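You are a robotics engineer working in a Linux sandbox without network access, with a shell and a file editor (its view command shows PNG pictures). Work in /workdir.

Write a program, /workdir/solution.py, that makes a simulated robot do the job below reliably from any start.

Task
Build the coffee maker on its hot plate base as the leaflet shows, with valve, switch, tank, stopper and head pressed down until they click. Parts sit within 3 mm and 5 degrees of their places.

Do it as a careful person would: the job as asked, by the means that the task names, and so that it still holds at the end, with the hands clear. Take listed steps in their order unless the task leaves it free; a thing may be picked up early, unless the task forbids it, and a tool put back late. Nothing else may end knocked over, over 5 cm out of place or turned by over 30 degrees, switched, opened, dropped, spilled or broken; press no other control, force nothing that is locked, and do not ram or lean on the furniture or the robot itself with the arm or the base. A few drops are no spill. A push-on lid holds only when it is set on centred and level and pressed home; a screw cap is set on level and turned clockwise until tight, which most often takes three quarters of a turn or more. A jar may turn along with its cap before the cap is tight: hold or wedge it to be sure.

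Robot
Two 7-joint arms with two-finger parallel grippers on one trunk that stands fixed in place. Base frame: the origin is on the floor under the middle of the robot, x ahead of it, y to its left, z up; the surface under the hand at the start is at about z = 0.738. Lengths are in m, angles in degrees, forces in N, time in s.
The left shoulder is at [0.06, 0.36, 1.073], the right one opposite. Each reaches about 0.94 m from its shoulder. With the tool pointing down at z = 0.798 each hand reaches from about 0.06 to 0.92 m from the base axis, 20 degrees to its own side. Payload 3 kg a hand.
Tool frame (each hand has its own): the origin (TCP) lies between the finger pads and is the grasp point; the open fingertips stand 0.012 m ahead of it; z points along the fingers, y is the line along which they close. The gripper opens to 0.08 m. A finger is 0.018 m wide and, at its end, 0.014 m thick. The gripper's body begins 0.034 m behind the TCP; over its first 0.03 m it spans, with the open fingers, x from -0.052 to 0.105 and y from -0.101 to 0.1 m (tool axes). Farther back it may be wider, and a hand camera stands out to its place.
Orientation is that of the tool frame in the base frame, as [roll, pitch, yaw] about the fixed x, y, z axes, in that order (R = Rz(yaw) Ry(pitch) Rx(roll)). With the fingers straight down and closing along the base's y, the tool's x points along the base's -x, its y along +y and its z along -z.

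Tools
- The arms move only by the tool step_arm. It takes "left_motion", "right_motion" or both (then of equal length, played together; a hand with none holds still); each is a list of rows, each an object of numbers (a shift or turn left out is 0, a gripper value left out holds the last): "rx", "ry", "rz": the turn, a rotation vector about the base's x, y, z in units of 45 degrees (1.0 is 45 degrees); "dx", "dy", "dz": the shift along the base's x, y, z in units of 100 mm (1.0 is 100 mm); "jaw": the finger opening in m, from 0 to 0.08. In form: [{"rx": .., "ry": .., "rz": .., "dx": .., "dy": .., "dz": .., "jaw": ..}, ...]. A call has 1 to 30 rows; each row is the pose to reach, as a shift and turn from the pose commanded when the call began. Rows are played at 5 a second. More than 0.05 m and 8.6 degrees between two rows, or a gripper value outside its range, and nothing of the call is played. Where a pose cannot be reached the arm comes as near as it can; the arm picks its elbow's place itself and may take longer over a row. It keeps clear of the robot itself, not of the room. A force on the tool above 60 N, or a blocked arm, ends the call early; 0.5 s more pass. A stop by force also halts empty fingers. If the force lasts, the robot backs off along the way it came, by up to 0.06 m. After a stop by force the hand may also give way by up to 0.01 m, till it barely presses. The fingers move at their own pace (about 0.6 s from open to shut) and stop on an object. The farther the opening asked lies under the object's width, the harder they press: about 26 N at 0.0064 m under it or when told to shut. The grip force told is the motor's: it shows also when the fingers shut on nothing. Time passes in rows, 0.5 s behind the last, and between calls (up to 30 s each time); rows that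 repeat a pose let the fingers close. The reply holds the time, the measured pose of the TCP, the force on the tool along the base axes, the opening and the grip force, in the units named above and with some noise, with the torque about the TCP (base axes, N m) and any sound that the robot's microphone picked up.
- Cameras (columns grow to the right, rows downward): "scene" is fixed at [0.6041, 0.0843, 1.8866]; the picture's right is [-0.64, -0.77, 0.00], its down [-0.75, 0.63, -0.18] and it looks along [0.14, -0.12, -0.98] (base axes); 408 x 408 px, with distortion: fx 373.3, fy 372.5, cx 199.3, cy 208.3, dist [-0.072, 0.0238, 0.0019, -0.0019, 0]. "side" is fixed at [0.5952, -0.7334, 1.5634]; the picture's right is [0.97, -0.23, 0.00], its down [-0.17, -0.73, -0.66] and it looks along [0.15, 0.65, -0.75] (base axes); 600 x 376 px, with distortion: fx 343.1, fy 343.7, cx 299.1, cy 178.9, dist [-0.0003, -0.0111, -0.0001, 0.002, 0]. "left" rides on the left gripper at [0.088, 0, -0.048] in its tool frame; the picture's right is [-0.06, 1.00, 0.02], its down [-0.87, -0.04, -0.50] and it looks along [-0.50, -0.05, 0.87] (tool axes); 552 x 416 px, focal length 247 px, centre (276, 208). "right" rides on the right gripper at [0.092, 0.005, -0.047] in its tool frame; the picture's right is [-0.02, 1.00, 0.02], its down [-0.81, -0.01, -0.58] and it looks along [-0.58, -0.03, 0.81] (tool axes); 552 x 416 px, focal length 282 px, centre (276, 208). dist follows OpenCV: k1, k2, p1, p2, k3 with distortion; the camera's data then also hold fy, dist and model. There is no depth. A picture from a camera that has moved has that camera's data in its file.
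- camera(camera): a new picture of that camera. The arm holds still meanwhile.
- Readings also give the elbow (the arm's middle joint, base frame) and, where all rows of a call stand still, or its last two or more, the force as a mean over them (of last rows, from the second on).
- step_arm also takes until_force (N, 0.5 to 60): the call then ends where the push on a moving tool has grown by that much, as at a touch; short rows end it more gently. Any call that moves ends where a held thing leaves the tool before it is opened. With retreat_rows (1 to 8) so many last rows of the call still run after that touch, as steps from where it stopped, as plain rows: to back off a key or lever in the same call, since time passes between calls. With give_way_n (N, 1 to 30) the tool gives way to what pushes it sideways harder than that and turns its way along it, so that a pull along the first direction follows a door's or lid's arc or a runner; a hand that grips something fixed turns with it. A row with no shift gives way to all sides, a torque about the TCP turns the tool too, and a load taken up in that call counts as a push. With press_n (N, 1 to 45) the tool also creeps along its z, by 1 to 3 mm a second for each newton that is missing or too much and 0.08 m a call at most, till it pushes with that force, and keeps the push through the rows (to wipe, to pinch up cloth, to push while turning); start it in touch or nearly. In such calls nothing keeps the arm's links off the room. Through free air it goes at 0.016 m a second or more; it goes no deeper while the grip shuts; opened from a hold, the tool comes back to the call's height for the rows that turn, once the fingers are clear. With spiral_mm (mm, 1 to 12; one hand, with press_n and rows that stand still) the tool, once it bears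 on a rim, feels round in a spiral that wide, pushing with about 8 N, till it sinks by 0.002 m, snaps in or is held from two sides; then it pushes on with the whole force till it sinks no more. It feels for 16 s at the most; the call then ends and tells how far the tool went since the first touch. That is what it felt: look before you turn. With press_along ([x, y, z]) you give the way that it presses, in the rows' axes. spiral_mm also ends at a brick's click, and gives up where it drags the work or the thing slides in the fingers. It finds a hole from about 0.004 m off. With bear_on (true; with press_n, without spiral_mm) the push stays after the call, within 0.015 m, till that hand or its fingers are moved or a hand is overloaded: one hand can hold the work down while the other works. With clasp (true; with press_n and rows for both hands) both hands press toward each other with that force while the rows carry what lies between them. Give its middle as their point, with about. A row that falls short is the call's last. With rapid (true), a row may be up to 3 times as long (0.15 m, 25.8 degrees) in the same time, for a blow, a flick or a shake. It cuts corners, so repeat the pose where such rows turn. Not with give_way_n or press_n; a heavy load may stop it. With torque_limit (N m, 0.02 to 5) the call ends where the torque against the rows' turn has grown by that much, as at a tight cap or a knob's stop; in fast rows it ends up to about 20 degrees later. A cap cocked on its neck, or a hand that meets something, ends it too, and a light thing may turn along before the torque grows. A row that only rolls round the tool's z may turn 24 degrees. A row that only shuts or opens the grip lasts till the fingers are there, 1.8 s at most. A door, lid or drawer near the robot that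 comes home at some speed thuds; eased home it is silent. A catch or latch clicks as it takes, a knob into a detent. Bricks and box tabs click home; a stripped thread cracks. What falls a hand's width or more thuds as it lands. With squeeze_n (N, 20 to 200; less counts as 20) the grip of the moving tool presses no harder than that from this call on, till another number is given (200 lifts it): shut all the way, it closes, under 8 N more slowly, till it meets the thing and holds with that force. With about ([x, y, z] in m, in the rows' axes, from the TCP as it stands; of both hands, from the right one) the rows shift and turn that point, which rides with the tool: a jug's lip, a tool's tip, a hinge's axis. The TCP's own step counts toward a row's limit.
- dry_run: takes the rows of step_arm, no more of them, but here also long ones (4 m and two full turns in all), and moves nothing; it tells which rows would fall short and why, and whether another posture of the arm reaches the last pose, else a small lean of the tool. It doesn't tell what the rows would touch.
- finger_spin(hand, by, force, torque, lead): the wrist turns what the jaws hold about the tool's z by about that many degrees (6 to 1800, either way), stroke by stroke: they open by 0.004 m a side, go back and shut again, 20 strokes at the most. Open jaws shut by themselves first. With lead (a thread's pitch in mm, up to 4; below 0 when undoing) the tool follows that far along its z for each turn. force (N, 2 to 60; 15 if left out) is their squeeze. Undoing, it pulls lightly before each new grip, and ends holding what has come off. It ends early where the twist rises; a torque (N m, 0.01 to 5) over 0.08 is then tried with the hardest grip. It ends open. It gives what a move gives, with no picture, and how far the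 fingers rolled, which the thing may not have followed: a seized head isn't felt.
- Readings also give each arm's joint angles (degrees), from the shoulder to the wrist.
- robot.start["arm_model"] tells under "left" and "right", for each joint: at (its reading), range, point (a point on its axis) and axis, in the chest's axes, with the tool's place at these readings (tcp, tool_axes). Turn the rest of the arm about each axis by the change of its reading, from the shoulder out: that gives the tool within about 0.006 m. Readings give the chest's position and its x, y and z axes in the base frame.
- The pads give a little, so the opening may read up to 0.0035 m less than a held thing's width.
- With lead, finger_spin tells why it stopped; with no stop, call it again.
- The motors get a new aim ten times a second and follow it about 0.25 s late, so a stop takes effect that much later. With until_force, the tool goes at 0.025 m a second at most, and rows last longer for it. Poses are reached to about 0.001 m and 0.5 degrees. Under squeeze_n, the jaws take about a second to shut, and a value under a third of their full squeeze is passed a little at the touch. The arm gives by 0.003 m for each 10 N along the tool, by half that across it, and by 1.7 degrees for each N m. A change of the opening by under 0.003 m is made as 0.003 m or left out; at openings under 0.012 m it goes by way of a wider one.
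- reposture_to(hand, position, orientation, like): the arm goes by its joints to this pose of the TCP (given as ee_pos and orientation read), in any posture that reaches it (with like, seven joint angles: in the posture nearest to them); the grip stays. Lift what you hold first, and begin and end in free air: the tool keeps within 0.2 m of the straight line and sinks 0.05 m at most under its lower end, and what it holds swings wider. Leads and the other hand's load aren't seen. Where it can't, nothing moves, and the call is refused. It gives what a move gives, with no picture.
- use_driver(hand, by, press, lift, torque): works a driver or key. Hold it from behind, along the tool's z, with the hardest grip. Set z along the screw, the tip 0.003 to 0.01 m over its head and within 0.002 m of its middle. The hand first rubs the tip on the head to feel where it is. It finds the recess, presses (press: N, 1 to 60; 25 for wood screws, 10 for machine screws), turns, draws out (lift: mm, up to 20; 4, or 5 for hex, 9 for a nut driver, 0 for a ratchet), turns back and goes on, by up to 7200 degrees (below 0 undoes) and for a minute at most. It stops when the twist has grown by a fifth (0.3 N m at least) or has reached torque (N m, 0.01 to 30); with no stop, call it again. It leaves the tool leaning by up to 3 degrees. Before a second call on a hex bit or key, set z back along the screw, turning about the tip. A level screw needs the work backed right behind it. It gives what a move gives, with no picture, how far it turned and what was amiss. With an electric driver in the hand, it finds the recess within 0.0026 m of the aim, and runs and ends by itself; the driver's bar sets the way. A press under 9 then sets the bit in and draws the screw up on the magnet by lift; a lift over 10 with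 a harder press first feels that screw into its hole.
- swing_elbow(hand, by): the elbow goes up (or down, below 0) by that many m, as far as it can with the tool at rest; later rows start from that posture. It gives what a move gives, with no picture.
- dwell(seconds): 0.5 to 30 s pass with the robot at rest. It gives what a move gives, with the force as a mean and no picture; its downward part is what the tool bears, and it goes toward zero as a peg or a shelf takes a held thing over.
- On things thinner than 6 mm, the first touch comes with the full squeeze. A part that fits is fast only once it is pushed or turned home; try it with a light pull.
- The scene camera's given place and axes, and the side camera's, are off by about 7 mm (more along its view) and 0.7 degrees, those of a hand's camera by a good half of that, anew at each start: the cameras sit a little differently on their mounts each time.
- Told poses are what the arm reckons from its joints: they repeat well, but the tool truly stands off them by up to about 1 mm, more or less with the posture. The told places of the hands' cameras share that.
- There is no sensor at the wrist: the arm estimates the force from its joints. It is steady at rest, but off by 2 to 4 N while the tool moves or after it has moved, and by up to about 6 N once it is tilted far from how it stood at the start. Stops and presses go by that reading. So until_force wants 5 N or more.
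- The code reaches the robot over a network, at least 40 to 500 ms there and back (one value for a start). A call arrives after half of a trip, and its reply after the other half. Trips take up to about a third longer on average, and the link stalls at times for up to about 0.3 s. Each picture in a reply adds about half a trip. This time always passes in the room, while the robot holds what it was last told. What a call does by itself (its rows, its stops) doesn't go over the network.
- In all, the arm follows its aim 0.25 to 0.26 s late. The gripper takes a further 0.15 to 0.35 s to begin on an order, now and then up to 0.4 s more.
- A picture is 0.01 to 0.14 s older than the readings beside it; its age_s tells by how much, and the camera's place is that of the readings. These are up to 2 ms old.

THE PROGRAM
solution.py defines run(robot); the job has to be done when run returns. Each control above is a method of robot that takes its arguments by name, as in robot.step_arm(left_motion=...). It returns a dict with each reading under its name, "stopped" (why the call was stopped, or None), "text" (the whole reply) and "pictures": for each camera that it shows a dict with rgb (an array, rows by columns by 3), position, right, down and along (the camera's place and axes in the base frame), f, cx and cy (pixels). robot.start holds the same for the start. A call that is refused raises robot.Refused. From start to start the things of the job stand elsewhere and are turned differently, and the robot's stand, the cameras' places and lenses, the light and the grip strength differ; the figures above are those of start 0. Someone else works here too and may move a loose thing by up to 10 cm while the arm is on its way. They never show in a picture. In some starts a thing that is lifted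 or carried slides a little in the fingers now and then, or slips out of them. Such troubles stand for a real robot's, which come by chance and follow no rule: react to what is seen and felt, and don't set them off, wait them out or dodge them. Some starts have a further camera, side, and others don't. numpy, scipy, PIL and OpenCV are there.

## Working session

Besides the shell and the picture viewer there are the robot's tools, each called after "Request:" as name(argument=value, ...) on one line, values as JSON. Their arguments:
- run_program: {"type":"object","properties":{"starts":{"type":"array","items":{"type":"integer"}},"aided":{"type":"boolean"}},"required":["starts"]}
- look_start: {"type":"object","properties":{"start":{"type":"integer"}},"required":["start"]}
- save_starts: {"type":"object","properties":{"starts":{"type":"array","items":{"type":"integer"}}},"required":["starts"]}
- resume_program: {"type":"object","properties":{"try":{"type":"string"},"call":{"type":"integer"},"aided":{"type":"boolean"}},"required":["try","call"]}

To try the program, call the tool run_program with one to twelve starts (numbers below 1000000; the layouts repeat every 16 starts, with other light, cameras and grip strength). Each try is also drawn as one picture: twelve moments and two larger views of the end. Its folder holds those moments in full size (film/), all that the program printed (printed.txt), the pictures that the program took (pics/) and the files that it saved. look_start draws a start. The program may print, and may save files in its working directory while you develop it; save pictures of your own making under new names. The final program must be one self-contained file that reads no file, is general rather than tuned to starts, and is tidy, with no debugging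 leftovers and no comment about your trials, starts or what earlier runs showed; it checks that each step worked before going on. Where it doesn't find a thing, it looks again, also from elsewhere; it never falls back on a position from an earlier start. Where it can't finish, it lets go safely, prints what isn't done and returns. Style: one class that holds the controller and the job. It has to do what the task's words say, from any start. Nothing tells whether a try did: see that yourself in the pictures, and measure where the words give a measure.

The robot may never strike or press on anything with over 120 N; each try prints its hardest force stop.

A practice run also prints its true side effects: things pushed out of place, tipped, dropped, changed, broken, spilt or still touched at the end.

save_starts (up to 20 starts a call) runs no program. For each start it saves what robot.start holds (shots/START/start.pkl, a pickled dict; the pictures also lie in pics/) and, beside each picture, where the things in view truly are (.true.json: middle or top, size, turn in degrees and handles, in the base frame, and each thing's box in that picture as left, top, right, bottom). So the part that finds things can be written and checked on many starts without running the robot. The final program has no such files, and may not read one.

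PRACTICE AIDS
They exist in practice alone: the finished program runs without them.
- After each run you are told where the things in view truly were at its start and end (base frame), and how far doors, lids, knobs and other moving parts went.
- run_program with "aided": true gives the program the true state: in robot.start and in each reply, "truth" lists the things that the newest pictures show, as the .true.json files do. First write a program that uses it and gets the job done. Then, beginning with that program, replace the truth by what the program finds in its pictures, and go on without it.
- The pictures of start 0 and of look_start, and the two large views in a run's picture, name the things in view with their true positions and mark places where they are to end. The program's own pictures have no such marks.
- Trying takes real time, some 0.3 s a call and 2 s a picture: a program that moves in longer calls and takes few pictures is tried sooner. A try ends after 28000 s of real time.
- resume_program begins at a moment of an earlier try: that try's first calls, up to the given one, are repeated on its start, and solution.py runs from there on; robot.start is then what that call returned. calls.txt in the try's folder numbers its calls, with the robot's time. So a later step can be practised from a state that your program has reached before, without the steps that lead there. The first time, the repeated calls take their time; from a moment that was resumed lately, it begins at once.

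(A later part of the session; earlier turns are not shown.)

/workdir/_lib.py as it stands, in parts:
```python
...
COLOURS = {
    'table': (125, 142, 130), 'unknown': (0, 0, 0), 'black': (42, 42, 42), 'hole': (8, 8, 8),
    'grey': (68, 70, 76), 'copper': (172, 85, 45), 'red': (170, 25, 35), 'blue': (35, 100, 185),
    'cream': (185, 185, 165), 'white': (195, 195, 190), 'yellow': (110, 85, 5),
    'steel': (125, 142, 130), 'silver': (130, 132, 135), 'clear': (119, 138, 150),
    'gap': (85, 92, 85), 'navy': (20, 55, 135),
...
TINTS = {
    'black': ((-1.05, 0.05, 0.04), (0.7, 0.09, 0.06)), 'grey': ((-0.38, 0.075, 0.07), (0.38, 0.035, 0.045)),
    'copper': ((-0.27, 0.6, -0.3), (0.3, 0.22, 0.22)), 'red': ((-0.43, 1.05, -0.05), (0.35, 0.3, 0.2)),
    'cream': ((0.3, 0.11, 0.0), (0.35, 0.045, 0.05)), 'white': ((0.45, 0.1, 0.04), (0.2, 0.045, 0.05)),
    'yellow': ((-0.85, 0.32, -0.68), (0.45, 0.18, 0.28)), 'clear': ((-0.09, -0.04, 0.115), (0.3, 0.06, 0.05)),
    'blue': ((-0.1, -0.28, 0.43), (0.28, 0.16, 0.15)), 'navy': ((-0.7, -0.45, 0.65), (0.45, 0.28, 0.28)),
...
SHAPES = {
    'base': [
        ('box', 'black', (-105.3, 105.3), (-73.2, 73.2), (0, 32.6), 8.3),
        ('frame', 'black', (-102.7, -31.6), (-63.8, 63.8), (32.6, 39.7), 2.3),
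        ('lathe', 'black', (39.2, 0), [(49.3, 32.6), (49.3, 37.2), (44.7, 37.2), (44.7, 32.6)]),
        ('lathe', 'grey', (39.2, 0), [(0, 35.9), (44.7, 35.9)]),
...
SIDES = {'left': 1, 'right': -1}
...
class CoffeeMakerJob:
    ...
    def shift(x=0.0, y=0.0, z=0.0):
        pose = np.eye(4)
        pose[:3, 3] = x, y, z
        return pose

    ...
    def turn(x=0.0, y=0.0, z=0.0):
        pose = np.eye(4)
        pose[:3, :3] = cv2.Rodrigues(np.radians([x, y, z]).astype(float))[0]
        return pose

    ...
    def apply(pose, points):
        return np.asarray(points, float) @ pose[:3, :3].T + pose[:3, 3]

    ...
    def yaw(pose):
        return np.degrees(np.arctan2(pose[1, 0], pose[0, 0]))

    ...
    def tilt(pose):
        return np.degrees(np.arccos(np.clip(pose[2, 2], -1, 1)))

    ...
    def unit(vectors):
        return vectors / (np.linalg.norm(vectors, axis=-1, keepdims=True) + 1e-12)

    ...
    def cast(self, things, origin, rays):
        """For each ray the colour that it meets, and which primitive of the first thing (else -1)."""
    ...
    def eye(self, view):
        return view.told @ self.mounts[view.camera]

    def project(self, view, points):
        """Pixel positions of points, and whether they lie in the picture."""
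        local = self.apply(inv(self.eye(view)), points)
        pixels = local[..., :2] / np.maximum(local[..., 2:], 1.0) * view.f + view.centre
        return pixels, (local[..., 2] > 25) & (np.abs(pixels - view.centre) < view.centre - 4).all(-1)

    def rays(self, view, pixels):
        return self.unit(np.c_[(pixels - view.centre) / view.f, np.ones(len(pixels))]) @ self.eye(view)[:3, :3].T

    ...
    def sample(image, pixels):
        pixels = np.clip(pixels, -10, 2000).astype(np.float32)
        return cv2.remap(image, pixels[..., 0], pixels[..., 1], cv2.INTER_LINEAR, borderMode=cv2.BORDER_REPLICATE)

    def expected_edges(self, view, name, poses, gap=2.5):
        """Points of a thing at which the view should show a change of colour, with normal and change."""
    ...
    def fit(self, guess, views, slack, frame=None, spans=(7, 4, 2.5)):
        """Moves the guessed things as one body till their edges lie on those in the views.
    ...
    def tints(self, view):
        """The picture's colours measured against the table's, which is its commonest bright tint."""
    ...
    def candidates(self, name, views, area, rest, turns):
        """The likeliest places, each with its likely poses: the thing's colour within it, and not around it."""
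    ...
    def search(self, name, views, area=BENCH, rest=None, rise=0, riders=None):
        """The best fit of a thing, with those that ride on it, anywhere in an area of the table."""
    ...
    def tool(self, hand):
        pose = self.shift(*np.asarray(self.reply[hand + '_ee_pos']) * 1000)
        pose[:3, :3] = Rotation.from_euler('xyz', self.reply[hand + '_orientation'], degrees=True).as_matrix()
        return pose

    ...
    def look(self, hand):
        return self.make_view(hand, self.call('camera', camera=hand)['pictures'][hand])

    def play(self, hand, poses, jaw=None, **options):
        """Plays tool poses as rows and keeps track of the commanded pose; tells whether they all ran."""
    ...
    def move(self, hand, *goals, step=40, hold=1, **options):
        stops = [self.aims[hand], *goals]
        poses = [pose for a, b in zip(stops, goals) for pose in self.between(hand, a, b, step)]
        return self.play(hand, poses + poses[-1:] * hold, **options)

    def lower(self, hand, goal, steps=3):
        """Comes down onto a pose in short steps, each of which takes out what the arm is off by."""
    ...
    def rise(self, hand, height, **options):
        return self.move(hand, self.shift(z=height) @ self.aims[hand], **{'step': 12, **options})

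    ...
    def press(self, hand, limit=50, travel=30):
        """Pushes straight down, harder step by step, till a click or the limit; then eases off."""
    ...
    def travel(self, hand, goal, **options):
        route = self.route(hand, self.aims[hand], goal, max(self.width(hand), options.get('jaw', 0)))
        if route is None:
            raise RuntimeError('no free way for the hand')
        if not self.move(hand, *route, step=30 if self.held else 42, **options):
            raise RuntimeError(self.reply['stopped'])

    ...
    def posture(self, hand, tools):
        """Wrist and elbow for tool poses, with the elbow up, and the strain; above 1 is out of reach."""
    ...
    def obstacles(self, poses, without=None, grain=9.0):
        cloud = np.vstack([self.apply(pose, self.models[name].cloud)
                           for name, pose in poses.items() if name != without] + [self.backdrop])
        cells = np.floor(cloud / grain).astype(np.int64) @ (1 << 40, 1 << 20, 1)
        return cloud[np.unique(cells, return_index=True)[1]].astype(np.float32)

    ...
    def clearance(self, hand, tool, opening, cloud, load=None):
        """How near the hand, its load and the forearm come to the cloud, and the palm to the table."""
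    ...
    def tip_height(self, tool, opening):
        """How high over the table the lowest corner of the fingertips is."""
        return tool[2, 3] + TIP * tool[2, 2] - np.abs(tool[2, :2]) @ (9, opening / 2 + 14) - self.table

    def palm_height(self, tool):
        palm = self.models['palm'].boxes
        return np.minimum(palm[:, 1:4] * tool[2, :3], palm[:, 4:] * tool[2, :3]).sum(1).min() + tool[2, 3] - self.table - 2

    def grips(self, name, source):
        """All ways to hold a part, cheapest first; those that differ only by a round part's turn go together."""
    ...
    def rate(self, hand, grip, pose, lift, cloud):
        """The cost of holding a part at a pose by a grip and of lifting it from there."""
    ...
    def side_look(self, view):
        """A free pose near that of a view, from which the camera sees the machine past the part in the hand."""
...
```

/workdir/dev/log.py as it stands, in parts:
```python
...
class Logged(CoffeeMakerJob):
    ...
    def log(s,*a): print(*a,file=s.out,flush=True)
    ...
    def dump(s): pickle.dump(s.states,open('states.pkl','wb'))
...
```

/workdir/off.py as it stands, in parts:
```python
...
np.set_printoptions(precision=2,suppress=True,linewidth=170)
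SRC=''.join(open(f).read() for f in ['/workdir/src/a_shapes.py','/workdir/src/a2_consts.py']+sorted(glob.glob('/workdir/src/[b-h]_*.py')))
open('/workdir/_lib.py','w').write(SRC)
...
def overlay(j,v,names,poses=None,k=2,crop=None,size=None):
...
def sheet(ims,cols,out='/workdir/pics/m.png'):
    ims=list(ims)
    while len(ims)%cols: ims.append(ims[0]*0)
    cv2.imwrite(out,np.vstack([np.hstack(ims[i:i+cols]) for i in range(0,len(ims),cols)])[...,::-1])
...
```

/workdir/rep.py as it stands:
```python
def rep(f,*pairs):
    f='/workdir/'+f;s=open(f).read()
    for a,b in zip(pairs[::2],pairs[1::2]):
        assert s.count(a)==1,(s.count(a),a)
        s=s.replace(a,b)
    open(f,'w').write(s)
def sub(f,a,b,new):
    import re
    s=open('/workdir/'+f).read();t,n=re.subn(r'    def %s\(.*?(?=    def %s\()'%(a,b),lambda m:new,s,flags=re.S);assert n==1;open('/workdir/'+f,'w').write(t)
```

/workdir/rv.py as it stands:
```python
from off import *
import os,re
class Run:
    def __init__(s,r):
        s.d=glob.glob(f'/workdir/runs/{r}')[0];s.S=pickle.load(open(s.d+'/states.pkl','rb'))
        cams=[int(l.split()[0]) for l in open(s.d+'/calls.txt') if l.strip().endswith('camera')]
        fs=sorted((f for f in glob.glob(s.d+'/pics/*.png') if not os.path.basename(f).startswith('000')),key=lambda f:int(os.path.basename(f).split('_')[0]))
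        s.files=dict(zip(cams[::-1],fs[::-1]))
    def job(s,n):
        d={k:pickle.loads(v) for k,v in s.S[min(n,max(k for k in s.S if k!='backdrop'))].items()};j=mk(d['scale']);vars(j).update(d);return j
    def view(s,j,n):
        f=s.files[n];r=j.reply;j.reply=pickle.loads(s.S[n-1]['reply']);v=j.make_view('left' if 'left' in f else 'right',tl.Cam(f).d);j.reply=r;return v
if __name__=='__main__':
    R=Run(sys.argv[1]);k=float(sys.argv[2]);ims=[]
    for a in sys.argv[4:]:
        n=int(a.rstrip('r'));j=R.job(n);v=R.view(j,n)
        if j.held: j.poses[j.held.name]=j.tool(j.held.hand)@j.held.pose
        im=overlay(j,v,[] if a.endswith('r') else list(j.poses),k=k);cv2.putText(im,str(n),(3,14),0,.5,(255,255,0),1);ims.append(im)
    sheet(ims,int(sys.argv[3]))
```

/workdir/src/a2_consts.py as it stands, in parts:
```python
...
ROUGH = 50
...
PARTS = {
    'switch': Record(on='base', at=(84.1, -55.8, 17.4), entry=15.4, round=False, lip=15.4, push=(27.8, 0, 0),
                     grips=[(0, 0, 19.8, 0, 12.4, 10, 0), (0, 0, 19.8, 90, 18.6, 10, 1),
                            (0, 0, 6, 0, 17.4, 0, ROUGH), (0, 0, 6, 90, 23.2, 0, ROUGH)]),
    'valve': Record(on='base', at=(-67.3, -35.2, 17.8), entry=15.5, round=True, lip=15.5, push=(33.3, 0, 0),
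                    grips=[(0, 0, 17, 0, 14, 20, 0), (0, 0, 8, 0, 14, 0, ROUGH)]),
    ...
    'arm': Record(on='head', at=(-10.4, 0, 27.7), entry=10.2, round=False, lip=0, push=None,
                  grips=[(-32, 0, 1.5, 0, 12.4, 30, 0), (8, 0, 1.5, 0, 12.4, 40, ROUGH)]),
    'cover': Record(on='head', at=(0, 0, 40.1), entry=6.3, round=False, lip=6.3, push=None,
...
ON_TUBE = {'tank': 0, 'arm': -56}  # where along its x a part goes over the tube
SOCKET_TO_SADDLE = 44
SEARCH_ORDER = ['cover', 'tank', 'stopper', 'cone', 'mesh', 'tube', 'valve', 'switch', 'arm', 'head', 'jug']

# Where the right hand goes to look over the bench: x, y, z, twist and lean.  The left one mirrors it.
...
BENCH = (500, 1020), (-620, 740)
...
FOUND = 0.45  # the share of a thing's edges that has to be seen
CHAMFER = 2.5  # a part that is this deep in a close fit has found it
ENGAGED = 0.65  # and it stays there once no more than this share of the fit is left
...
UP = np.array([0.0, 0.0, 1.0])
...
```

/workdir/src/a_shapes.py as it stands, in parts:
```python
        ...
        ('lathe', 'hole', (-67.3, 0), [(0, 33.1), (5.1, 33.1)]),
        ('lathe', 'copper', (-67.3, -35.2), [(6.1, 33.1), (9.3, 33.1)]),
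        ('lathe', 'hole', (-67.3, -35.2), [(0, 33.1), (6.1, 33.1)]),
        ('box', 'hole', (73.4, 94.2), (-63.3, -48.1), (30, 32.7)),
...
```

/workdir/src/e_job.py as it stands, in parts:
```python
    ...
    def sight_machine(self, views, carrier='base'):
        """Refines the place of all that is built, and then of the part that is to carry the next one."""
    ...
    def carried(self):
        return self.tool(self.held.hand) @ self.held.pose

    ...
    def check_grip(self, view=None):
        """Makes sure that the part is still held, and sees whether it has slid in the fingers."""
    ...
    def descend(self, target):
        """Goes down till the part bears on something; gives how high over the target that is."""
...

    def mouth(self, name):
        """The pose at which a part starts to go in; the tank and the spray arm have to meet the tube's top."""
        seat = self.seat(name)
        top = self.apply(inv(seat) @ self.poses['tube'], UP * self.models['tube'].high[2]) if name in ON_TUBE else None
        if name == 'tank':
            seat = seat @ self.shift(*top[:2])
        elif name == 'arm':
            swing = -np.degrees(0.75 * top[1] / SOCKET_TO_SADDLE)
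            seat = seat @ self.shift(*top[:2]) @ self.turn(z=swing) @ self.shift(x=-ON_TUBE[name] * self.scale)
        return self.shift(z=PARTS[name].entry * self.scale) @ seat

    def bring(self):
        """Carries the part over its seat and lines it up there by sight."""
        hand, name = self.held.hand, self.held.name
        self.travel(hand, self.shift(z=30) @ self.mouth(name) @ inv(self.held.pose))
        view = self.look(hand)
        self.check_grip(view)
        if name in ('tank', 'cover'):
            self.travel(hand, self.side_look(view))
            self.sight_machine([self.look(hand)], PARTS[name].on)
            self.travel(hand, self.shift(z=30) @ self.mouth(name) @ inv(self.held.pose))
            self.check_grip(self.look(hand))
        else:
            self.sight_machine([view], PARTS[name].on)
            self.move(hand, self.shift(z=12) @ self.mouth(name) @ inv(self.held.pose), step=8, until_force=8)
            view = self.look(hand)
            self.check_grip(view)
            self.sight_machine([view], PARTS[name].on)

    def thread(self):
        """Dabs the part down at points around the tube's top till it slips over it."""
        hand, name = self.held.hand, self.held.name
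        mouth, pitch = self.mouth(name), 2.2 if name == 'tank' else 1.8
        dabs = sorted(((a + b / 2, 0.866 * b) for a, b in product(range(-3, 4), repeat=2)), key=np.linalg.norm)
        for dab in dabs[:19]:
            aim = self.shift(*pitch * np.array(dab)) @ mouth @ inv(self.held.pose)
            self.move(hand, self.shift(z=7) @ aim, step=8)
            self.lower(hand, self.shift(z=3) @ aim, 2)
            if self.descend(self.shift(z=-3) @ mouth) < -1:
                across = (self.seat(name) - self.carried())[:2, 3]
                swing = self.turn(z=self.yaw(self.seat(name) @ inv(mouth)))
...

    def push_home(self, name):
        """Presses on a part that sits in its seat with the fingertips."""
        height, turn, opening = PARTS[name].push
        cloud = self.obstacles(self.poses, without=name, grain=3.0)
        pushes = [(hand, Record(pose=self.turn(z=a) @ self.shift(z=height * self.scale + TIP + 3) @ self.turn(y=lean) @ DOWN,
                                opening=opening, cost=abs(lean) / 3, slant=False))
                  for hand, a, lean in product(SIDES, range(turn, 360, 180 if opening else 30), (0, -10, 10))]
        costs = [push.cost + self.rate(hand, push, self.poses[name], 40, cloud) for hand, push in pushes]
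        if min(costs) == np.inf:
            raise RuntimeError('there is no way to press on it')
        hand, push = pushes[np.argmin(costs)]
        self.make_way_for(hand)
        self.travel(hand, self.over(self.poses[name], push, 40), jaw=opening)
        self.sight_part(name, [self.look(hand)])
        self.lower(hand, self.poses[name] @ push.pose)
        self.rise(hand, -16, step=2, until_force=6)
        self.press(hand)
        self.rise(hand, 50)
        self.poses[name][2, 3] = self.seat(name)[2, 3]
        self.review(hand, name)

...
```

```bash
cd /workdir && python3 - <<'E'
from rep import *
sub('src/e_job.py','mouth','push_home','''    def mouth(self, name):
        """The pose at which a part starts to go in; the tank and the spray arm have to meet the tube's top."""
        seat = self.seat(name)
        top = self.apply(inv(seat) @ self.poses['tube'], UP * self.models['tube'].high[2]) if name in ON_TUBE else None
        if name == 'tank':
            seat = seat @ self.shift(*top[:2])
        elif name == 'arm':
            swing = -np.degrees(0.75 * top[1] / SOCKET_TO_SADDLE)
            seat = seat @ self.shift(*top[:2]) @ self.turn(z=swing) @ self.shift(x=-ON_TUBE[name] * self.scale)
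        elif name in ('switch', 'valve'):
            # A hand that bears down yields away from its shoulder, so it aims a little short.
            seat = self.shift(*0.7 * self.unit((self.shoulders[self.held.hand] - seat[:3, 3])[:2])) @ seat
        return self.shift(z=PARTS[name].entry * self.scale) @ seat

    def bring(self):
        """Carries the part over its seat and lines it up there by sight."""
        hand, name = self.held.hand, self.held.name
        self.travel(hand, self.shift(z=30) @ self.mouth(name) @ inv(self.held.pose))
        view = self.look(hand)
        self.check_grip(view)
        if name in ('tank', 'cover'):
            self.travel(hand, self.side_look(view))
            self.sight_machine([self.look(hand)], PARTS[name].on)
            self.travel(hand, self.shift(z=30) @ self.mouth(name) @ inv(self.held.pose))
            self.check_grip(self.look(hand))
        else:
            self.sight_machine([view], PARTS[name].on)
            self.move(hand, self.shift(z=12) @ self.mouth(name) @ inv(self.held.pose), step=8, until_force=8)
            view = self.look(hand)
            self.check_grip(view)
            self.sight_machine([view], PARTS[name].on)
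        if name == 'valve':
            found = self.fit({name: view.tool @ self.held.pose}, [view], (2, 2, 0, 0, 0, 0))
            if found.score > FOUND:
                self.held.pose = inv(view.tool) @ found.pose

    def dab(self):
        """Sets the part down lightly at points all round its mouth till it slips in."""
        hand, name = self.held.hand, self.held.name
        mouth = self.mouth(name)
        points = sorted(((0.866 * b, -a - b / 2) for a, b in product(range(-3, 4), repeat=2)),
                        key=lambda point: np.hypot(1.1 * point[0], point[1] + 0.05))
        for point in points[:19]:
            aim = mouth @ self.shift(*DAB_PITCH[name] * np.array(point)) @ inv(self.held.pose)
            self.move(hand, self.shift(z=7) @ aim, step=8)
            self.lower(hand, self.shift(z=3) @ aim, 2)
            if self.descend(self.shift(z=-3) @ mouth) < -1:
                return
            self.rise(hand, 9)
        raise RuntimeError('it does not slip in')

    def square_up(self):
        """Brings a part that is over the tube's top in line with its seat; the tube goes along."""
        name, here = self.held.name, self.shift(*self.carried()[:3, 3])
        across = self.shift(*(self.seat(name) - here)[:2, 3])
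        swing = self.turn(z=self.yaw(self.seat(name) @ inv(self.mouth(name))))
        self.move(self.held.hand, across @ here @ swing @ inv(here) @ self.aims[self.held.hand], step=2)

    def insert(self):
        """Lowers the part into its seat, feels for the hole if need be, and presses it till it clicks."""
        hand, name = self.held.hand, self.held.name
        part, seat = PARTS[name], self.seat(name)
        self.clicked = False
        if name in DAB_PITCH:
            self.dab()
        else:
            self.lower(hand, self.shift(z=3) @ self.mouth(name) @ inv(self.held.pose))
        if name in ON_TUBE:
            self.square_up()
        height = self.descend(seat)
        if name not in DAB_PITCH and height > ENGAGED * part.lip > 0 and not self.clicked:
            self.play(hand, [self.aims[hand]] * 3, press_n=10, spiral_mm=3, press_along=[0, 0, -1])
            self.aims[hand] = self.tool(hand)
            height = self.descend(seat)
        if part.push and height < part.lip - CHAMFER:
            self.press(hand)
        self.check_grip(None if self.clicked or not part.push else self.look(hand))
        enough = 15 if name in ('cone', 'mesh') else max(4, ENGAGED * part.lip)
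        if not self.clicked and (name == 'head' or (self.carried() - seat)[2, 3] > enough):
            raise RuntimeError('it did not go in')

''')
rep('src/e_job.py',"if name not in DAB_PITCH and height","if name != 'valve' and height")
rep('src/a2_consts.py',"SOCKET_TO_SADDLE = 44\n","SOCKET_TO_SADDLE = 44\nDAB_PITCH = {'valve': 1.0, 'tank': 2.2, 'arm': 1.8}  # how far apart the points are at which a part is tried\n","(-32, 0, 1.5, 0, 12.4, 30, 0), (8, 0, 1.5, 0, 12.4, 40, ROUGH)","(-32, 0, 1.5, 0, 13, 30, 0), (8, 0, 1.5, 0, 13, 40, ROUGH)")
rep('src/a_shapes.py',"[(6.1, 33.1), (9.3, 33.1)]","[(6.8, 33.1), (9.5, 33.1)]","[(0, 33.1), (6.1, 33.1)]","[(0, 33.1), (6.8, 33.1)]")
E
grep -h -A14 "pick arm" runs/020*/log.txt | grep -o "w1[0-9.]* g[0-9]*" | sort | uniq -c; cat t14.py tplan.py; cat src/c_search.py
```

```text
      2 w12.0 g46
      1 w12.1 g65
      1 w12.1 g66
from rv import *
R=Run(sys.argv[1]);j=R.job(int(sys.argv[2]));j.backdrop=R.S['backdrop'];n=sys.argv[3]
for k in range(6):
    t=time.time();q=j.plan(n,j.poses)
    if q: print('seat',q.hand,q.cost);break
    q=j.detour(n);print(q.name,q.hand,'%.0f'%q.cost,q.spot[:3,3],'tilt %.0f'%j.tilt(q.spot),'%.0fs'%(time.time()-t))
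    j.poses[q.name]=j.upright(q.spot) if j.tilt(q.spot)<12 else q.spot
    if n in TWOFOLD and j.tilt(j.poses[n])<12 and abs(j.yaw(np.linalg.inv(j.seat(n))@j.poses[n]))>90: j.poses[n]=j.poses[n]@j.turn(z=180)
from off import *
import os
def world(s):
    T=tl.truth(s);tab=np.mean([T[l]['foot_top_z'][0]*1000 for n,l in LONG.items() if n not in('valve','tube')])
    j=mk(tscale(T),tab);j.poses=tposes(j,T);j.reply=tl.start(s);j.built=['base']
    for n in LONG: j.poses[n][2,3]=tab+2.8*(n in('valve','tube'))
    for n in('valve','tube'): j.poses[n+' stand']=j.poses[n]@j.shift(z=-2.8)
    j.room=ConvexHull(np.vstack([j.apply(p,j.models[n].cloud[::9]) for n,p in j.poses.items()])[:,:2]).equations
    if os.path.exists(f'pics/back{s}.pkl'): j.backdrop,j.room=pickle.load(open(f'pics/back{s}.pkl','rb'))
    return j
if __name__=='__main__':
  for s in map(int,sys.argv[1:]):
    j=world(s);t=time.time();o=[]
    for n in PARTS:
        p=j.plan(n,j.poses)
        if not p:
            try:
                q=j.detour(n);m,spot=q.name,q.spot;o.append('[%s %s%.0f->%d,%d]'%(m,q.hand[0],q.cost,*spot[:2,3]));j.poses[m]=spot;p=j.plan(n,j.poses)
            except RuntimeError: pass
        if p:
            a,b=j.poses[n]@p.pick.pose,j.seat(n)@p.place.pose
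            o.append('%s:%s%.0f/%d'%(n[:2],p.hand[0],p.cost,round(180-j.tilt(a)))+('R' if n=='jug' and p.pick.width<8 else ''))
        else: o.append(n[:3]+':NONE')
        j.poses[n]=j.seat(n);j.built.append(n)
    print(s,*o,'%.0fs'%(time.time()-t),flush=True)
    # ------------------------------------------------------------------ searching

    def uncovered(self, view, without):
        """For a coarse grid of pixels: the rays, and whether they miss the hands and all known things."""
        rows, columns = view.rgb.shape[:2]
        pixels = np.stack(np.meshgrid(np.arange(1.5, columns, 4), np.arange(1.5, rows, 4)), -1)
        rays = self.rays(view, pixels.reshape(-1, 2))
        things = [item for item in [*self.poses.items(), *view.hands] if item[0] not in without]
        free = self.cast(things, self.eye(view)[:3, 3], rays)[0] == TABLE
        return rays.reshape(*pixels.shape[:2], 3), free.reshape(pixels.shape[:2])

    def tints(self, view):
        """The picture's colours measured against the table's, which is its commonest bright tint."""
        if view.tints is None:
            rays, free = self.uncovered(view, ())
            origin = self.eye(view)[:3, 3]
            ground = origin + rays * (self.table - origin[2]) / np.minimum(rays[..., 2:], -1e-3)
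            free = free & (np.abs(ground[..., :2] - (760, 50)) < (180, 500)).all(-1)
            colours = cv2.resize(view.rgb, free.shape[::-1], interpolation=cv2.INTER_AREA)[free] + 1
            table = np.array(COLOURS['table'], np.float32)
            if len(colours) > 50:
                colours = colours[colours[:, 1] > 0.7 * np.percentile(colours[:, 1], 75)]
                colours = colours[::1 + len(colours) // 500]
                hues = np.log(colours[:, ::2] / colours[:, 1:2])
                alike = np.linalg.norm(hues[:, None] - hues, axis=2) < 0.025
                table = np.median(colours[alike[alike.sum(1).argmax()]], axis=0)
            logs = np.log(cv2.blur(view.rgb, (3, 3)) / table * 0.85 + 0.15)
            view.tints = np.dstack([logs.mean(2), logs[..., 0] - logs[..., 1], logs[..., 2] - logs[..., 1]])
        return view.tints

    def sweep(self, views, colour, area, heights, without):
        """For each cell of level grids, how far the views agree (0 to 1) that it has the colour."""
        (x0, x1), (y0, y1) = area
        size = int((x1 - x0) / CELL), int((y1 - y0) / CELL)
        sums = np.zeros((len(heights), size[1], size[0], 2), np.float32) + np.float32([-0.23, 0.1]) * len(views)
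        mean, spread = np.float32(TINTS[colour])
        for view in views:
            likeness = np.exp(-0.5 * (((self.tints(view) - mean) / spread) ** 4).sum(2))
            free = cv2.resize(self.uncovered(view, without)[1].astype(np.float32), likeness.shape[::-1])
            votes = np.dstack([np.log(0.1 + 0.9 * likeness) * free, free])
            lens = np.array([[view.f, 0, view.centre[0]], [0, view.f, view.centre[1]], [0, 0, 1]])
            for level, z in zip(sums, heights):
                cells = np.array([[CELL, 0, x0], [0, CELL, y0], [0, 0, z], [0, 0, 1]])
                level += cv2.warpPerspective(votes, lens @ inv(self.eye(view))[:3] @ cells, size,
                                             flags=cv2.WARP_INVERSE_MAP | cv2.INTER_LINEAR)
        return np.exp(sums[..., 0] / sums[..., 1])

    def candidates(self, name, views, area, rest, turns):
        """The likeliest places, each with its likely poses: the thing's colour within it, and not around it."""
        model = self.models[name]
        body, cloud = self.apply(rest, model.body), self.apply(rest, model.cloud)
        low, high = body[:, 2].min(), body[:, 2].max()
        heights = np.linspace(high - 1, low + 0.3 * (high - low), int(np.clip((high - low) / 15, 1, 4)))
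        half = int(np.linalg.norm(cloud[:, :2], axis=1).max() / CELL) + 7
        wide = np.add(area, (-half * CELL, half * CELL))
        grids = self.sweep(views, model.main, wide, heights, (name, name + ' stand'))

        def footprint(points, turn, grow):
            image = np.zeros((2 * half + 1,) * 2, np.float32)
            cells = np.rint(self.apply(self.turn(z=turn), points) / CELL).astype(int) + half
            image[cells[:, 1], cells[:, 0]] = 1
            image = cv2.morphologyEx(image, cv2.MORPH_CLOSE, np.ones((3, 3)))
            return cv2.dilate(image, cv2.getStructuringElement(cv2.MORPH_ELLIPSE, (2 * grow + 1,) * 2))

        scores = np.zeros((len(turns), *grids.shape[1:]), np.float32)
        for score, turn in zip(scores, turns):
            ring = footprint(body, turn, 5) - footprint(body, turn, 2)
            slices = [footprint(body[np.abs(body[:, 2] - z) < 5], turn, 0) for z in heights]
            for grid, inside in zip(grids, slices):
                score += cv2.filter2D(grid, -1, inside - ring * inside.sum() / ring.sum()) / np.sum(slices)
        scores = scores[:, half:-half, half:-half]
        for _ in range(8):
            _, y, x = np.unravel_index(scores.argmax(), scores.shape)
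            place, tints, poses = self.shift(area[0][0] + x * CELL, area[1][0] + y * CELL), scores[:, y, x], []
            tint = tints.max()
            while tints.max() >= tint - 0.2 * abs(tint):
                turn = turns[tints.argmax()]
                poses.append(place @ self.turn(z=turn) @ rest)
                tints[np.abs((turns - turn + 180) % 360 - 180) < 15] = -9
            yield tint, poses
            scores[:, max(y - 6, 0):y + 7, max(x - 6, 0):x + 7] = -1

    def search(self, name, views, area=BENCH, rest=None, rise=0, riders=None):
        """The best fit of a thing, with those that ride on it, anywhere in an area of the table."""
        if rest is None:
            rest = self.shift(z=self.table + STAND_FLOOR * (name + ' stand' in SHAPES))
        spins = name in PARTS and PARTS[name].round and abs(rest[2, 2]) > 0.99
        best = Record(pose=None, score=0, count=0, tint=0, merit=-1)
        for tint, poses in self.candidates(name, views, area, rest, np.arange(0, 360, 360 if spins else 6)):
            if tint < (0.85 if best.score > 0.7 else 0.4) * best.tint:
                break
            for pose in poses:
                guess = {name: pose, **{other: pose @ place for other, place in (riders or {}).items()}}
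                fitted = self.fit(guess, views, (6, 6, rise, 0, 0, 0 if spins else 8))
                fitted.score *= min(1, fitted.count / 60)
                fitted.tint, fitted.merit = tint, fitted.score + 0.3 * tint + 0.15 * np.log(1 + fitted.count)
                best = max(best, fitted, key=lambda found: found.merit)
        return best

    def fallen_poses(self, name):
        """The ways in which a part can lie on its side; the tube may also lean on something."""
        if name == 'tube':
            return [self.grounded(name, self.turn(y=tilt)) for tilt in range(90, 15, -7)]
        faces = ConvexHull(self.models[name].cloud - self.models[name].centre).equations
        feet = -faces[:, :3] * faces[:, 3:]
        overhang = (feet @ faces[:, :3].T + faces[:, 3]).max(1)
        ups = -faces[np.argsort(overhang)[:np.sum(overhang < 0.015 * self.models[name].radius)], :3]
        if PARTS[name].round:
            ups = np.c_[-np.hypot(*ups.T[:2]), 0 * ups[:, 1], ups[:, 2]]
        poses = []
        for up in ups[np.abs(ups[:, 2] - 0.3) < 0.6]:
            if all(pose[2, :3] @ up < 0.94 for pose in poses):
                turn = self.unit(np.cross(up, UP)) * np.degrees(np.arccos(up[2]))
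                poses.append(self.grounded(name, self.turn(*turn)))
        return poses

    def search_fallen(self, name, views, area):
        """The best fit of a part that lies on its side."""
        best = max((self.search(name, views, area, rest, rise=2) for rest in self.fallen_poses(name)),
                   key=lambda found: found.merit, default=Record(score=0, merit=-1))
        if best.score:
            middle = best.pose @ self.shift(*self.models[name].centre)
            slack = (2, 2, 2, 4, 4, 0 if PARTS[name].round else 12)
            fine = self.fit(best.poses, views, slack, frame=middle, spans=(9, 6, 4, 2.5))
            if fine.score > best.score + 0.08 and fine.count >= 60:
                best.pose, best.merit, best.score = fine.pose, best.merit + fine.score - best.score, fine.score
            if PARTS[name].round:
                best.pose = best.pose @ self.turn(z=np.degrees(np.arctan2(best.pose[2, 1], best.pose[2, 0])))
            if (best.pose - self.grounded(name, best.pose))[2, 3] < 3:
                best.pose = self.grounded(name, best.pose)
            best.poses = {name: best.pose}
        return best

    def patch(self, views, colour, area, close):
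        """The largest patch of a colour at the table's level, as a grid."""
        mask = np.uint8(self.sweep(views, colour, area, [self.table], ())[0] > 0.3)
        for step, size in ((cv2.MORPH_CLOSE, close), (cv2.MORPH_OPEN, close + 4)):
            mask = cv2.morphologyEx(mask, step, np.ones((size, size)))
        count, labels, stats, _ = cv2.connectedComponentsWithStats(mask)
        return labels == 1 + (stats[1:, cv2.CC_STAT_AREA].argmax() if count > 1 else 0)

    def map_bench(self, views):
        """Notes the table's extent, and the faces of the crate and of the leaflet, which leans back."""
        walls = [np.zeros((1, 3))]
        for colour, lean, top in (('paper', 0.55, 265), ('navy', 0, 135)):
            first = self.patch(views, colour, BACK_OF_BENCH, 7).argmax(1)
            foot = CELL * np.c_[first, np.arange(len(first))][first > 0] + np.min(BACK_OF_BENCH, axis=1)
            walls += [np.insert(foot + (lean * z, 0), 2, self.table + z, axis=1) for z in range(0, top, 8)]
        self.backdrop = np.vstack(walls)
        bare = cv2.erode(np.uint8(self.patch(views, 'table', BENCH, 3)), np.ones((17, 17)))
        used = [self.apply(pose, self.models[name].cloud[::9])[:, :2] for name, pose in self.poses.items()]
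        self.room = ConvexHull(np.vstack(used + [CELL * np.argwhere(bare.T) + np.min(BENCH, axis=1)])).equations
```

View /workdir/runs/020_start116/film.png

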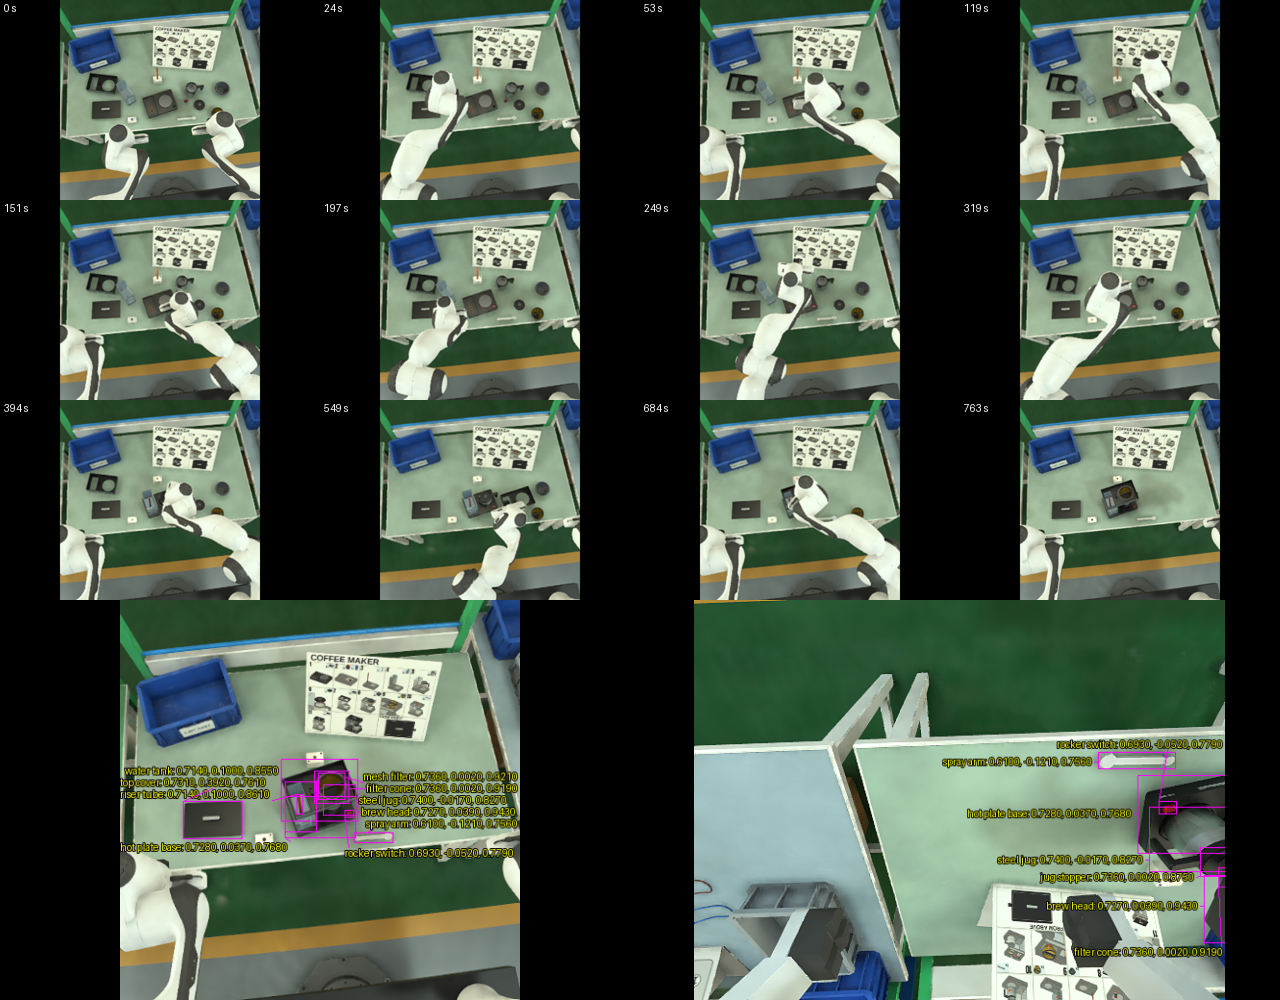

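```bash
cd /workdir && export OMP_NUM_THREADS=1; cat > t18.py <<'E'
from rv import *
R=Run(sys.argv[1]);j=R.job(int(sys.argv[2]));j.backdrop=R.S['backdrop'];n=sys.argv[3]
src=j.poses[n];cloud=j.obstacles(j.poses,without=n,grain=3.);print(src[:3,3],j.yaw(src),j.table,j.scale)
for al in j.grips(n,src)[:int(sys.argv[4])]:
    g=al[0];t=src@g.pose
    print(g.kind,'%.0f'%(180-j.tilt(t)),t[:3,2],'tip %.1f palm %.0f'%(j.tip_height(t,g.opening),j.palm_height(t)),*['%s st %.2f gap %.0f r %.0f/%.0f'%(h[0],j.posture(h,t).strain[0],j.clearance(h,t,g.opening,cloud),j.rate(h,g,src,60,cloud),j.rate(h,g,j.seat(n),40,cloud)) for h in SIDES])
E
python3 t18.py 020_start116 342 arm 26
```

```text
[1003.84   -4.29  748.77] 78.37887419070911 748.7725356739674 0.9530753815253774
(0, 0) 0 [ 0.  0. -1.] tip 1.4 palm 45 l st 4.34 gap -60 r inf/3 r st 3.98 gap -34 r inf/inf
(0, 180) 0 [ 0.  0. -1.] tip 1.4 palm 45 l st 4.34 gap -60 r inf/inf r st 3.98 gap -34 r inf/inf
(0, 0) 5 [ 0.02  0.09 -1.  ] tip 1.4 palm 43 l st 4.39 gap -58 r inf/4 r st 3.86 gap -34 r inf/inf
(0, 180) 5 [-0.02 -0.09 -1.  ] tip 1.4 palm 43 l st 4.29 gap -61 r inf/inf r st 4.11 gap -35 r inf/inf
(0, 0) 5 [-0.02 -0.09 -1.  ] tip 1.4 palm 43 l st 4.29 gap -61 r inf/3 r st 4.11 gap -35 r inf/inf
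(0, 180) 5 [ 0.02  0.09 -1.  ] tip 1.4 palm 43 l st 4.39 gap -58 r inf/inf r st 3.86 gap -34 r inf/inf
(0, 0) 10 [ 0.03  0.17 -0.98] tip 1.4 palm 34 l st 4.45 gap -57 r inf/4 r st 3.74 gap -35 r inf/inf
(0, 180) 10 [-0.03 -0.17 -0.98] tip 1.4 palm 34 l st 4.25 gap -62 r inf/inf r st 4.25 gap -36 r inf/6
(0, 0) 10 [-0.03 -0.17 -0.98] tip 1.4 palm 42 l st 4.25 gap -62 r inf/3 r st 4.25 gap -36 r inf/6
(0, 180) 10 [ 0.03  0.17 -0.98] tip 1.4 palm 42 l st 4.45 gap -57 r inf/inf r st 3.74 gap -35 r inf/inf
(0, 0) 15 [ 0.05  0.25 -0.97] tip 1.4 palm 24 l st 4.51 gap -56 r inf/6 r st 3.64 gap -34 r inf/inf
(0, 180) 15 [-0.05 -0.25 -0.97] tip 1.4 palm 24 l st 4.22 gap -63 r inf/inf r st 4.40 gap -43 r inf/5
(0, 0) 15 [-0.05 -0.25 -0.97] tip 1.4 palm 40 l st 4.22 gap -63 r inf/4 r st 4.40 gap -43 r inf/6
(0, 180) 15 [ 0.05  0.25 -0.97] tip 1.4 palm 40 l st 4.51 gap -56 r inf/inf r st 3.64 gap -34 r inf/inf
(0, 0) 20 [ 0.07  0.34 -0.94] tip 1.4 palm 14 l st 4.59 gap -56 r inf/8 r st 3.54 gap -35 r inf/inf
(0, 180) 20 [-0.07 -0.34 -0.94] tip 1.4 palm 14 l st 4.20 gap -63 r inf/inf r st 4.55 gap -51 r inf/5
(0, 0) 20 [-0.07 -0.34 -0.94] tip 1.4 palm 35 l st 4.20 gap -63 r inf/4 r st 4.55 gap -51 r inf/5
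(0, 180) 20 [ 0.07  0.34 -0.94] tip 1.4 palm 35 l st 4.59 gap -56 r inf/inf r st 3.54 gap -35 r inf/inf
(0, 0) 25 [ 0.09  0.41 -0.91] tip 1.4 palm 3 l st 4.66 gap -61 r inf/8 r st 3.46 gap -34 r inf/inf
(0, 180) 25 [-0.09 -0.41 -0.91] tip 1.4 palm 3 l st 4.19 gap -64 r inf/inf r st 4.71 gap -55 r inf/7
(0, 0) 25 [-0.09 -0.41 -0.91] tip 1.4 palm 30 l st 4.19 gap -64 r inf/6 r st 4.71 gap -55 r inf/5
(0, 180) 25 [ 0.09  0.41 -0.91] tip 1.4 palm 30 l st 4.66 gap -61 r inf/11 r st 3.46 gap -34 r inf/inf
(0, 0) 30 [ 0.1   0.49 -0.87] tip 1.4 palm -7 l st 4.74 gap -64 r inf/inf r st 3.39 gap -34 r inf/inf
(0, 0) 30 [-0.1  -0.49 -0.87] tip 1.4 palm 24 l st 4.18 gap -71 r inf/inf r st 4.87 gap -58 r inf/4
(0, 180) 30 [ 0.1   0.49 -0.87] tip 1.4 palm 24 l st 4.74 gap -64 r inf/inf r st 3.39 gap -34 r inf/inf
(1, 0) 0 [ 0.  0. -1.] tip 1.4 palm 45 l st 4.24 gap -59 r inf/5 r st 4.27 gap -41 r inf/8
```

```bash
cd /workdir && export OMP_NUM_THREADS=1; sed -i 's/(-32, 0, 1.5, 0, 13, 30, 0), (8, 0, 1.5, 0, 13, 40, ROUGH)/(-32, 0, 1.5, 0, 12.6, 30, 0), (8, 0, 1.5, 0, 12.6, 40, ROUGH)/' src/a2_consts.py; grep -h "search" runs/020_start116/log.txt | head -16 | cut -c1-70; grep -h -m1 "search arm" runs/01[6-9]*/log.txt runs/020*/log.txt | cut -c5-50; cat > t19.py <<'E'
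from rv import *
R=Run(sys.argv[1]);j=R.job(32);n=sys.argv[2];V=[R.view(j,k) for k in sorted(R.files) if k<=32]
j.poses={k:p for k,p in j.poses.items() if k=='base' or k.split()[0] in SEARCH_ORDER[:SEARCH_ORDER.index(n)]};ims=[]
for tint,poses in j.candidates(n,V,BENCH,j.shift(z=j.table),np.arange(0,360,6)):
    fs=[j.fit({n:p},V,(6,6,0,0,0,8)) for p in poses];f=max(fs,key=lambda f:f.score)
    print('%.2f'%tint,len(poses),'%.2f'%f.score,f.count,f.pose[:2,3],'%.0f'%j.yaw(f.pose))
    if len(ims)<8:
        for v in sorted(V,key=lambda v:-len(j.expected_edges(v,n,{**j.poses,n:f.pose}).points))[:2]: ims.append(overlay(j,v,[n],{n:f.pose},crop=n,size=260))
sheet(ims,4)
E
python3 t19.py 020_start116 arm
```

```text
    search base 0.46 2185 [728.5 40.6 741.0 -0.0 -0.0 -77.9]
    search cover 0.93 761 [731.2 391.3 748.7 -0.0 -0.0 86.5]
    search tank 0.96 1215 [805.5 242.6 748.7 0.0 -0.0 -63.2]
    search stopper 0.91 565 [691.6 -218.6 748.7 -0.0 -0.0 -0.0]
    search cone 0.89 242 [777.2 -382.2 748.7 0.0 0.0 -0.0]
    search mesh 0.92 985 [613.3 -316.3 748.7 -0.0 0.0 101.9]
    search tube 0.69 374 [895.5 33.8 751.5 -0.0 -0.0 0.0]
    search tube stand 0.90 631 [896.2 33.8 748.7 0.0 0.0 89.3]
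    search valve 0.79 363 [642.4 226.2 751.5 0.0 0.0 0.0]
    search valve stand 0.79 711 [642.5 226.6 748.7 -0.0 0.0 -90.5]
    search switch 0.98 841 [728.6 -135.9 748.7 0.0 -0.0 -53.7]
    search arm 0.46 252 [1004.7 -3.7 748.7 0.0 -0.0 78.4]
    search head 0.97 617 [910.5 406.7 748.7 0.0 -0.0 -104.3]
    search jug 0.87 845 [790.5 -173.4 748.7 -0.0 0.0 -88.1]
    search jug 0.89 492 [842.8 -119.2 748.8 -0.0 -0.0 -85.5]
search arm 0.71 440 [597.4 -206.7 738.8 0.0 0.
search arm 0.77 579 [606.2 -130.9 743.5 -0.0 -
search arm 0.76 566 [608.8 -121.7 736.4 0.0 0.
search arm 0.77 481 [577.5 -160.1 735.7 0.0 0.
search arm 0.76 531 [587.2 -120.9 741.2 -0.0 -
search arm 0.79 450 [593.6 -216.9 730.7 0.0 0.
search arm 0.73 526 [589.3 -126.5 736.1 -0.0 -
search arm 0.78 626 [644.2 -36.8 732.6 0.0 0.0
search arm 0.72 519 [602.2 -143.7 734.1 -0.0 -
search arm 0.74 509 [606.6 -218.1 740.0 -0.0 -
search arm 0.75 492 [594.5 -197.0 738.2 -0.0 -
search arm 0.78 546 [624.8 -58.6 740.4 -0.0 -0
search arm 0.77 424 [599.6 -225.6 732.4 0.0 -0
search arm 0.80 359 [556.5 -296.2 737.3 0.0 0.
search arm 0.73 439 [599.6 -225.9 732.4 0.0 0.
search arm 0.76 358 [556.5 -296.3 737.3 0.0 0.
search arm 0.77 356 [556.5 -296.5 737.4 0.0 0.
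search arm 0.46 252 [1004.7 -3.7 748.7 0.0 -0.
search arm 0.70 565 [601.6 -144.3 733.0 0.0 0.
search arm 0.69 456 [598.1 -207.9 738.8 -0.0 -
search arm 0.84 577 [614.4 -135.4 732.1 -0.0 -
search arm 0.75 433 [599.9 -225.4 734.1 0.0 0.
0.17 2 0.45 254 [1003.59   -5.55] -102
0.16 2 0.42 275 [997.72 -34.53] -101
0.16 2 0.29 187 [1019.05 -200.67] 6
0.15 2 0.44 271 [991.33 -67.46] 79
0.15 1 0.32 136 [ 985.58 -355.61] 162
0.14 2 0.45 250 [1003.76   -5.28] -101
0.14 1 0.45 208 [ 944.75 -291.69] -99
0.12 1 0.45 262 [ 974.77 -151.15] -102
```

View /workdir/pics/m.png

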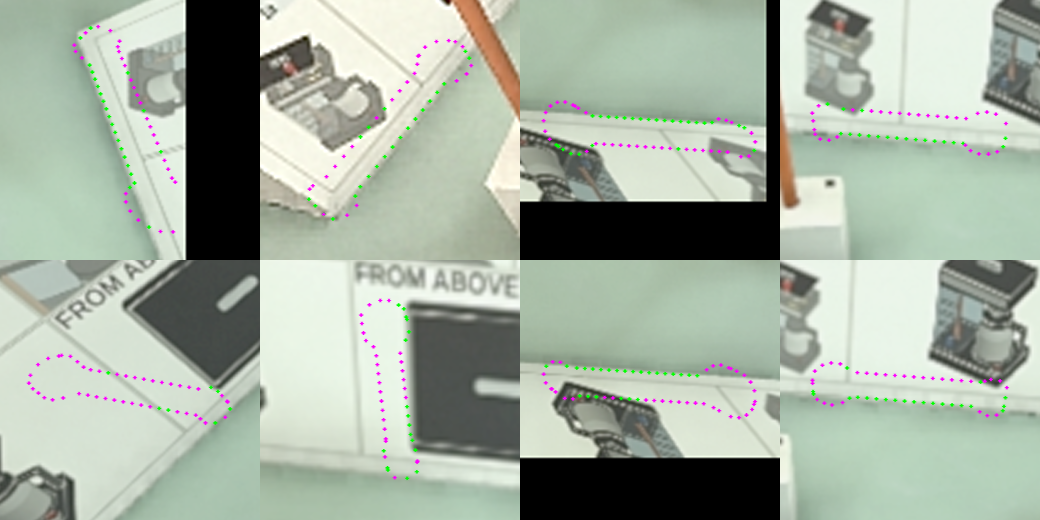

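```bash
cd /workdir && export OMP_NUM_THREADS=1; cat > t20.py <<'E'
from rv import *
import collections
def surveys():
    seen={}
    for d in sorted(glob.glob('runs/0*')):
        s=int(d.split('start')[1])
        if int(d[5:8])>=14 and os.path.exists(d+'/states.pkl') and s not in seen:
            t=open(d+'/log.txt').read();m=re.search(r'> (\d+) survey',t)
            if m: seen[s]=1;R=Run(d[5:]);n=int(m[1]);j=R.job(n);yield s,R,j,[R.view(j,k) for k in sorted(R.files) if k<=n][-12:]
if __name__=='__main__':
  D=collections.defaultdict(list)
  for s,R,j,V in surveys():
    if s==116: j.poses['arm']=j.search('arm',V,((590,630),(-140,-100))).pose
    for n,p in j.poses.items():
        m=j.models[n];o=[]
        for v in V:
            px,ok=j.project(v,j.apply(p,m.centre+(m.body-m.centre)*.93)[::3]);px=px[ok]
            if len(px)<5: continue
            c,pr=j.cast([(n,p)]+[i for i in [*j.poses.items(),*v.hands] if i[0]!=n],j.eye(v)[:3,3],j.rays(v,px));px=px[(pr>=0)&(c==list(COLOURS).index(m.main))]
            if len(px)>=5: o.append(np.median(j.sample(j.tints(v),px[None])[0],0))
        D[n].append((s,np.array(o)))
  pickle.dump(D,open('pics/tints.pkl','wb'))
  for n,L in D.items():
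    a=np.vstack([o for s,o in L]);mean,sp=np.array(TINTS[SHAPES[n][0][1]])
    lk=sorted((round(float(np.exp(np.log(.1+.9*np.exp(-.5*(((o-mean)/sp)**4).sum(1))).mean())),2),s) for s,o in L)
    print(n,len(L),*np.percentile(a,[2,50,98],axis=0).T,'model',mean,sp,lk[:3])
E
python3 t20.py
```

```text
base 21 [-1.04 -0.78 -0.55] [0.04 0.08 0.12] [0.   0.03 0.07] model [-1.05  0.05  0.04] [0.7  0.09 0.06] [(0.85, 115), (0.88, 130), (0.91, 105)]
cover 21 [-1.   -0.69 -0.11] [0.03 0.08 0.11] [-0.    0.03  0.09] model [-1.05  0.05  0.04] [0.7  0.09 0.06] [(0.54, 105), (0.6, 104), (0.63, 107)]
tank 21 [-0.55 -0.21  0.11] [-0.1  -0.05  0.01] [0.04 0.09 0.19] model [-0.09 -0.04  0.12] [0.3  0.06 0.05] [(0.26, 100), (0.27, 112), (0.27, 117)]
stopper 21 [-1.04 -0.79 -0.52] [0.04 0.07 0.11] [-0.    0.03  0.07] model [-1.05  0.05  0.04] [0.7  0.09 0.06] [(0.87, 107), (0.88, 119), (0.89, 108)]
cone 21 [-0.85 -0.68 -0.49] [0.   0.06 0.09] [0.03 0.06 0.1 ] model [-0.38  0.07  0.07] [0.38 0.04 0.04] [(0.12, 111), (0.32, 112), (0.36, 114)]
mesh 21 [-1.18 -0.77 -0.46] [0.12 0.24 0.41] [-0.83 -0.58 -0.36] model [-0.85  0.32 -0.68] [0.45 0.18 0.28] [(0.48, 130), (0.58, 102), (0.64, 106)]
tube 21 [-0.5  -0.29 -0.13] [0.4  0.55 0.7 ] [-0.45 -0.2  -0.01] model [-0.27  0.6  -0.3 ] [0.3  0.22 0.22] [(0.32, 112), (0.57, 114), (0.67, 102)]
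tube stand 21 [-0.25  0.06  0.34] [0.07 0.11 0.15] [-0.08 -0.03  0.04] model [0.3  0.11 0.  ] [0.35 0.04 0.05] [(0.17, 119), (0.2, 100), (0.33, 111)]
valve 21 [-0.39 -0.14  0.08] [-0.25 -0.11 -0.03] [0.19 0.31 0.43] model [-0.1  -0.28  0.43] [0.28 0.16 0.15] [(0.14, 113), (0.17, 111), (0.22, 118)]
valve stand 21 [0.03 0.23 0.42] [0.07 0.1  0.15] [-0.05 -0.01  0.06] model [0.3  0.11 0.  ] [0.35 0.04 0.05] [(0.43, 116), (0.46, 130), (0.55, 119)]
switch 21 [-0.82 -0.54 -0.17] [0.6  0.95 1.26] [-0.32 -0.    0.32] model [-0.43  1.05 -0.05] [0.35 0.3  0.2 ] [(0.2, 107), (0.21, 109), (0.32, 119)]
arm 21 [0.08 0.28 0.5 ] [0.01 0.09 0.13] [-0.01  0.02  0.06] model [0.45 0.1  0.04] [0.2  0.04 0.05] [(0.13, 116), (0.14, 111), (0.18, 103)]
head 21 [-1.32 -1.13 -0.59] [-0.02  0.03  0.08] [-0.01  0.02  0.07] model [-1.05  0.05  0.04] [0.7  0.09 0.06] [(0.83, 109), (0.83, 112), (0.85, 119)]
jug 21 [-1.24 -0.98 -0.56] [-0.01  0.04  0.1 ] [-0.02  0.01  0.06] model [-1.05  0.05  0.04] [0.7  0.09 0.06] [(0.64, 119), (0.83, 111), (0.84, 101)]
```

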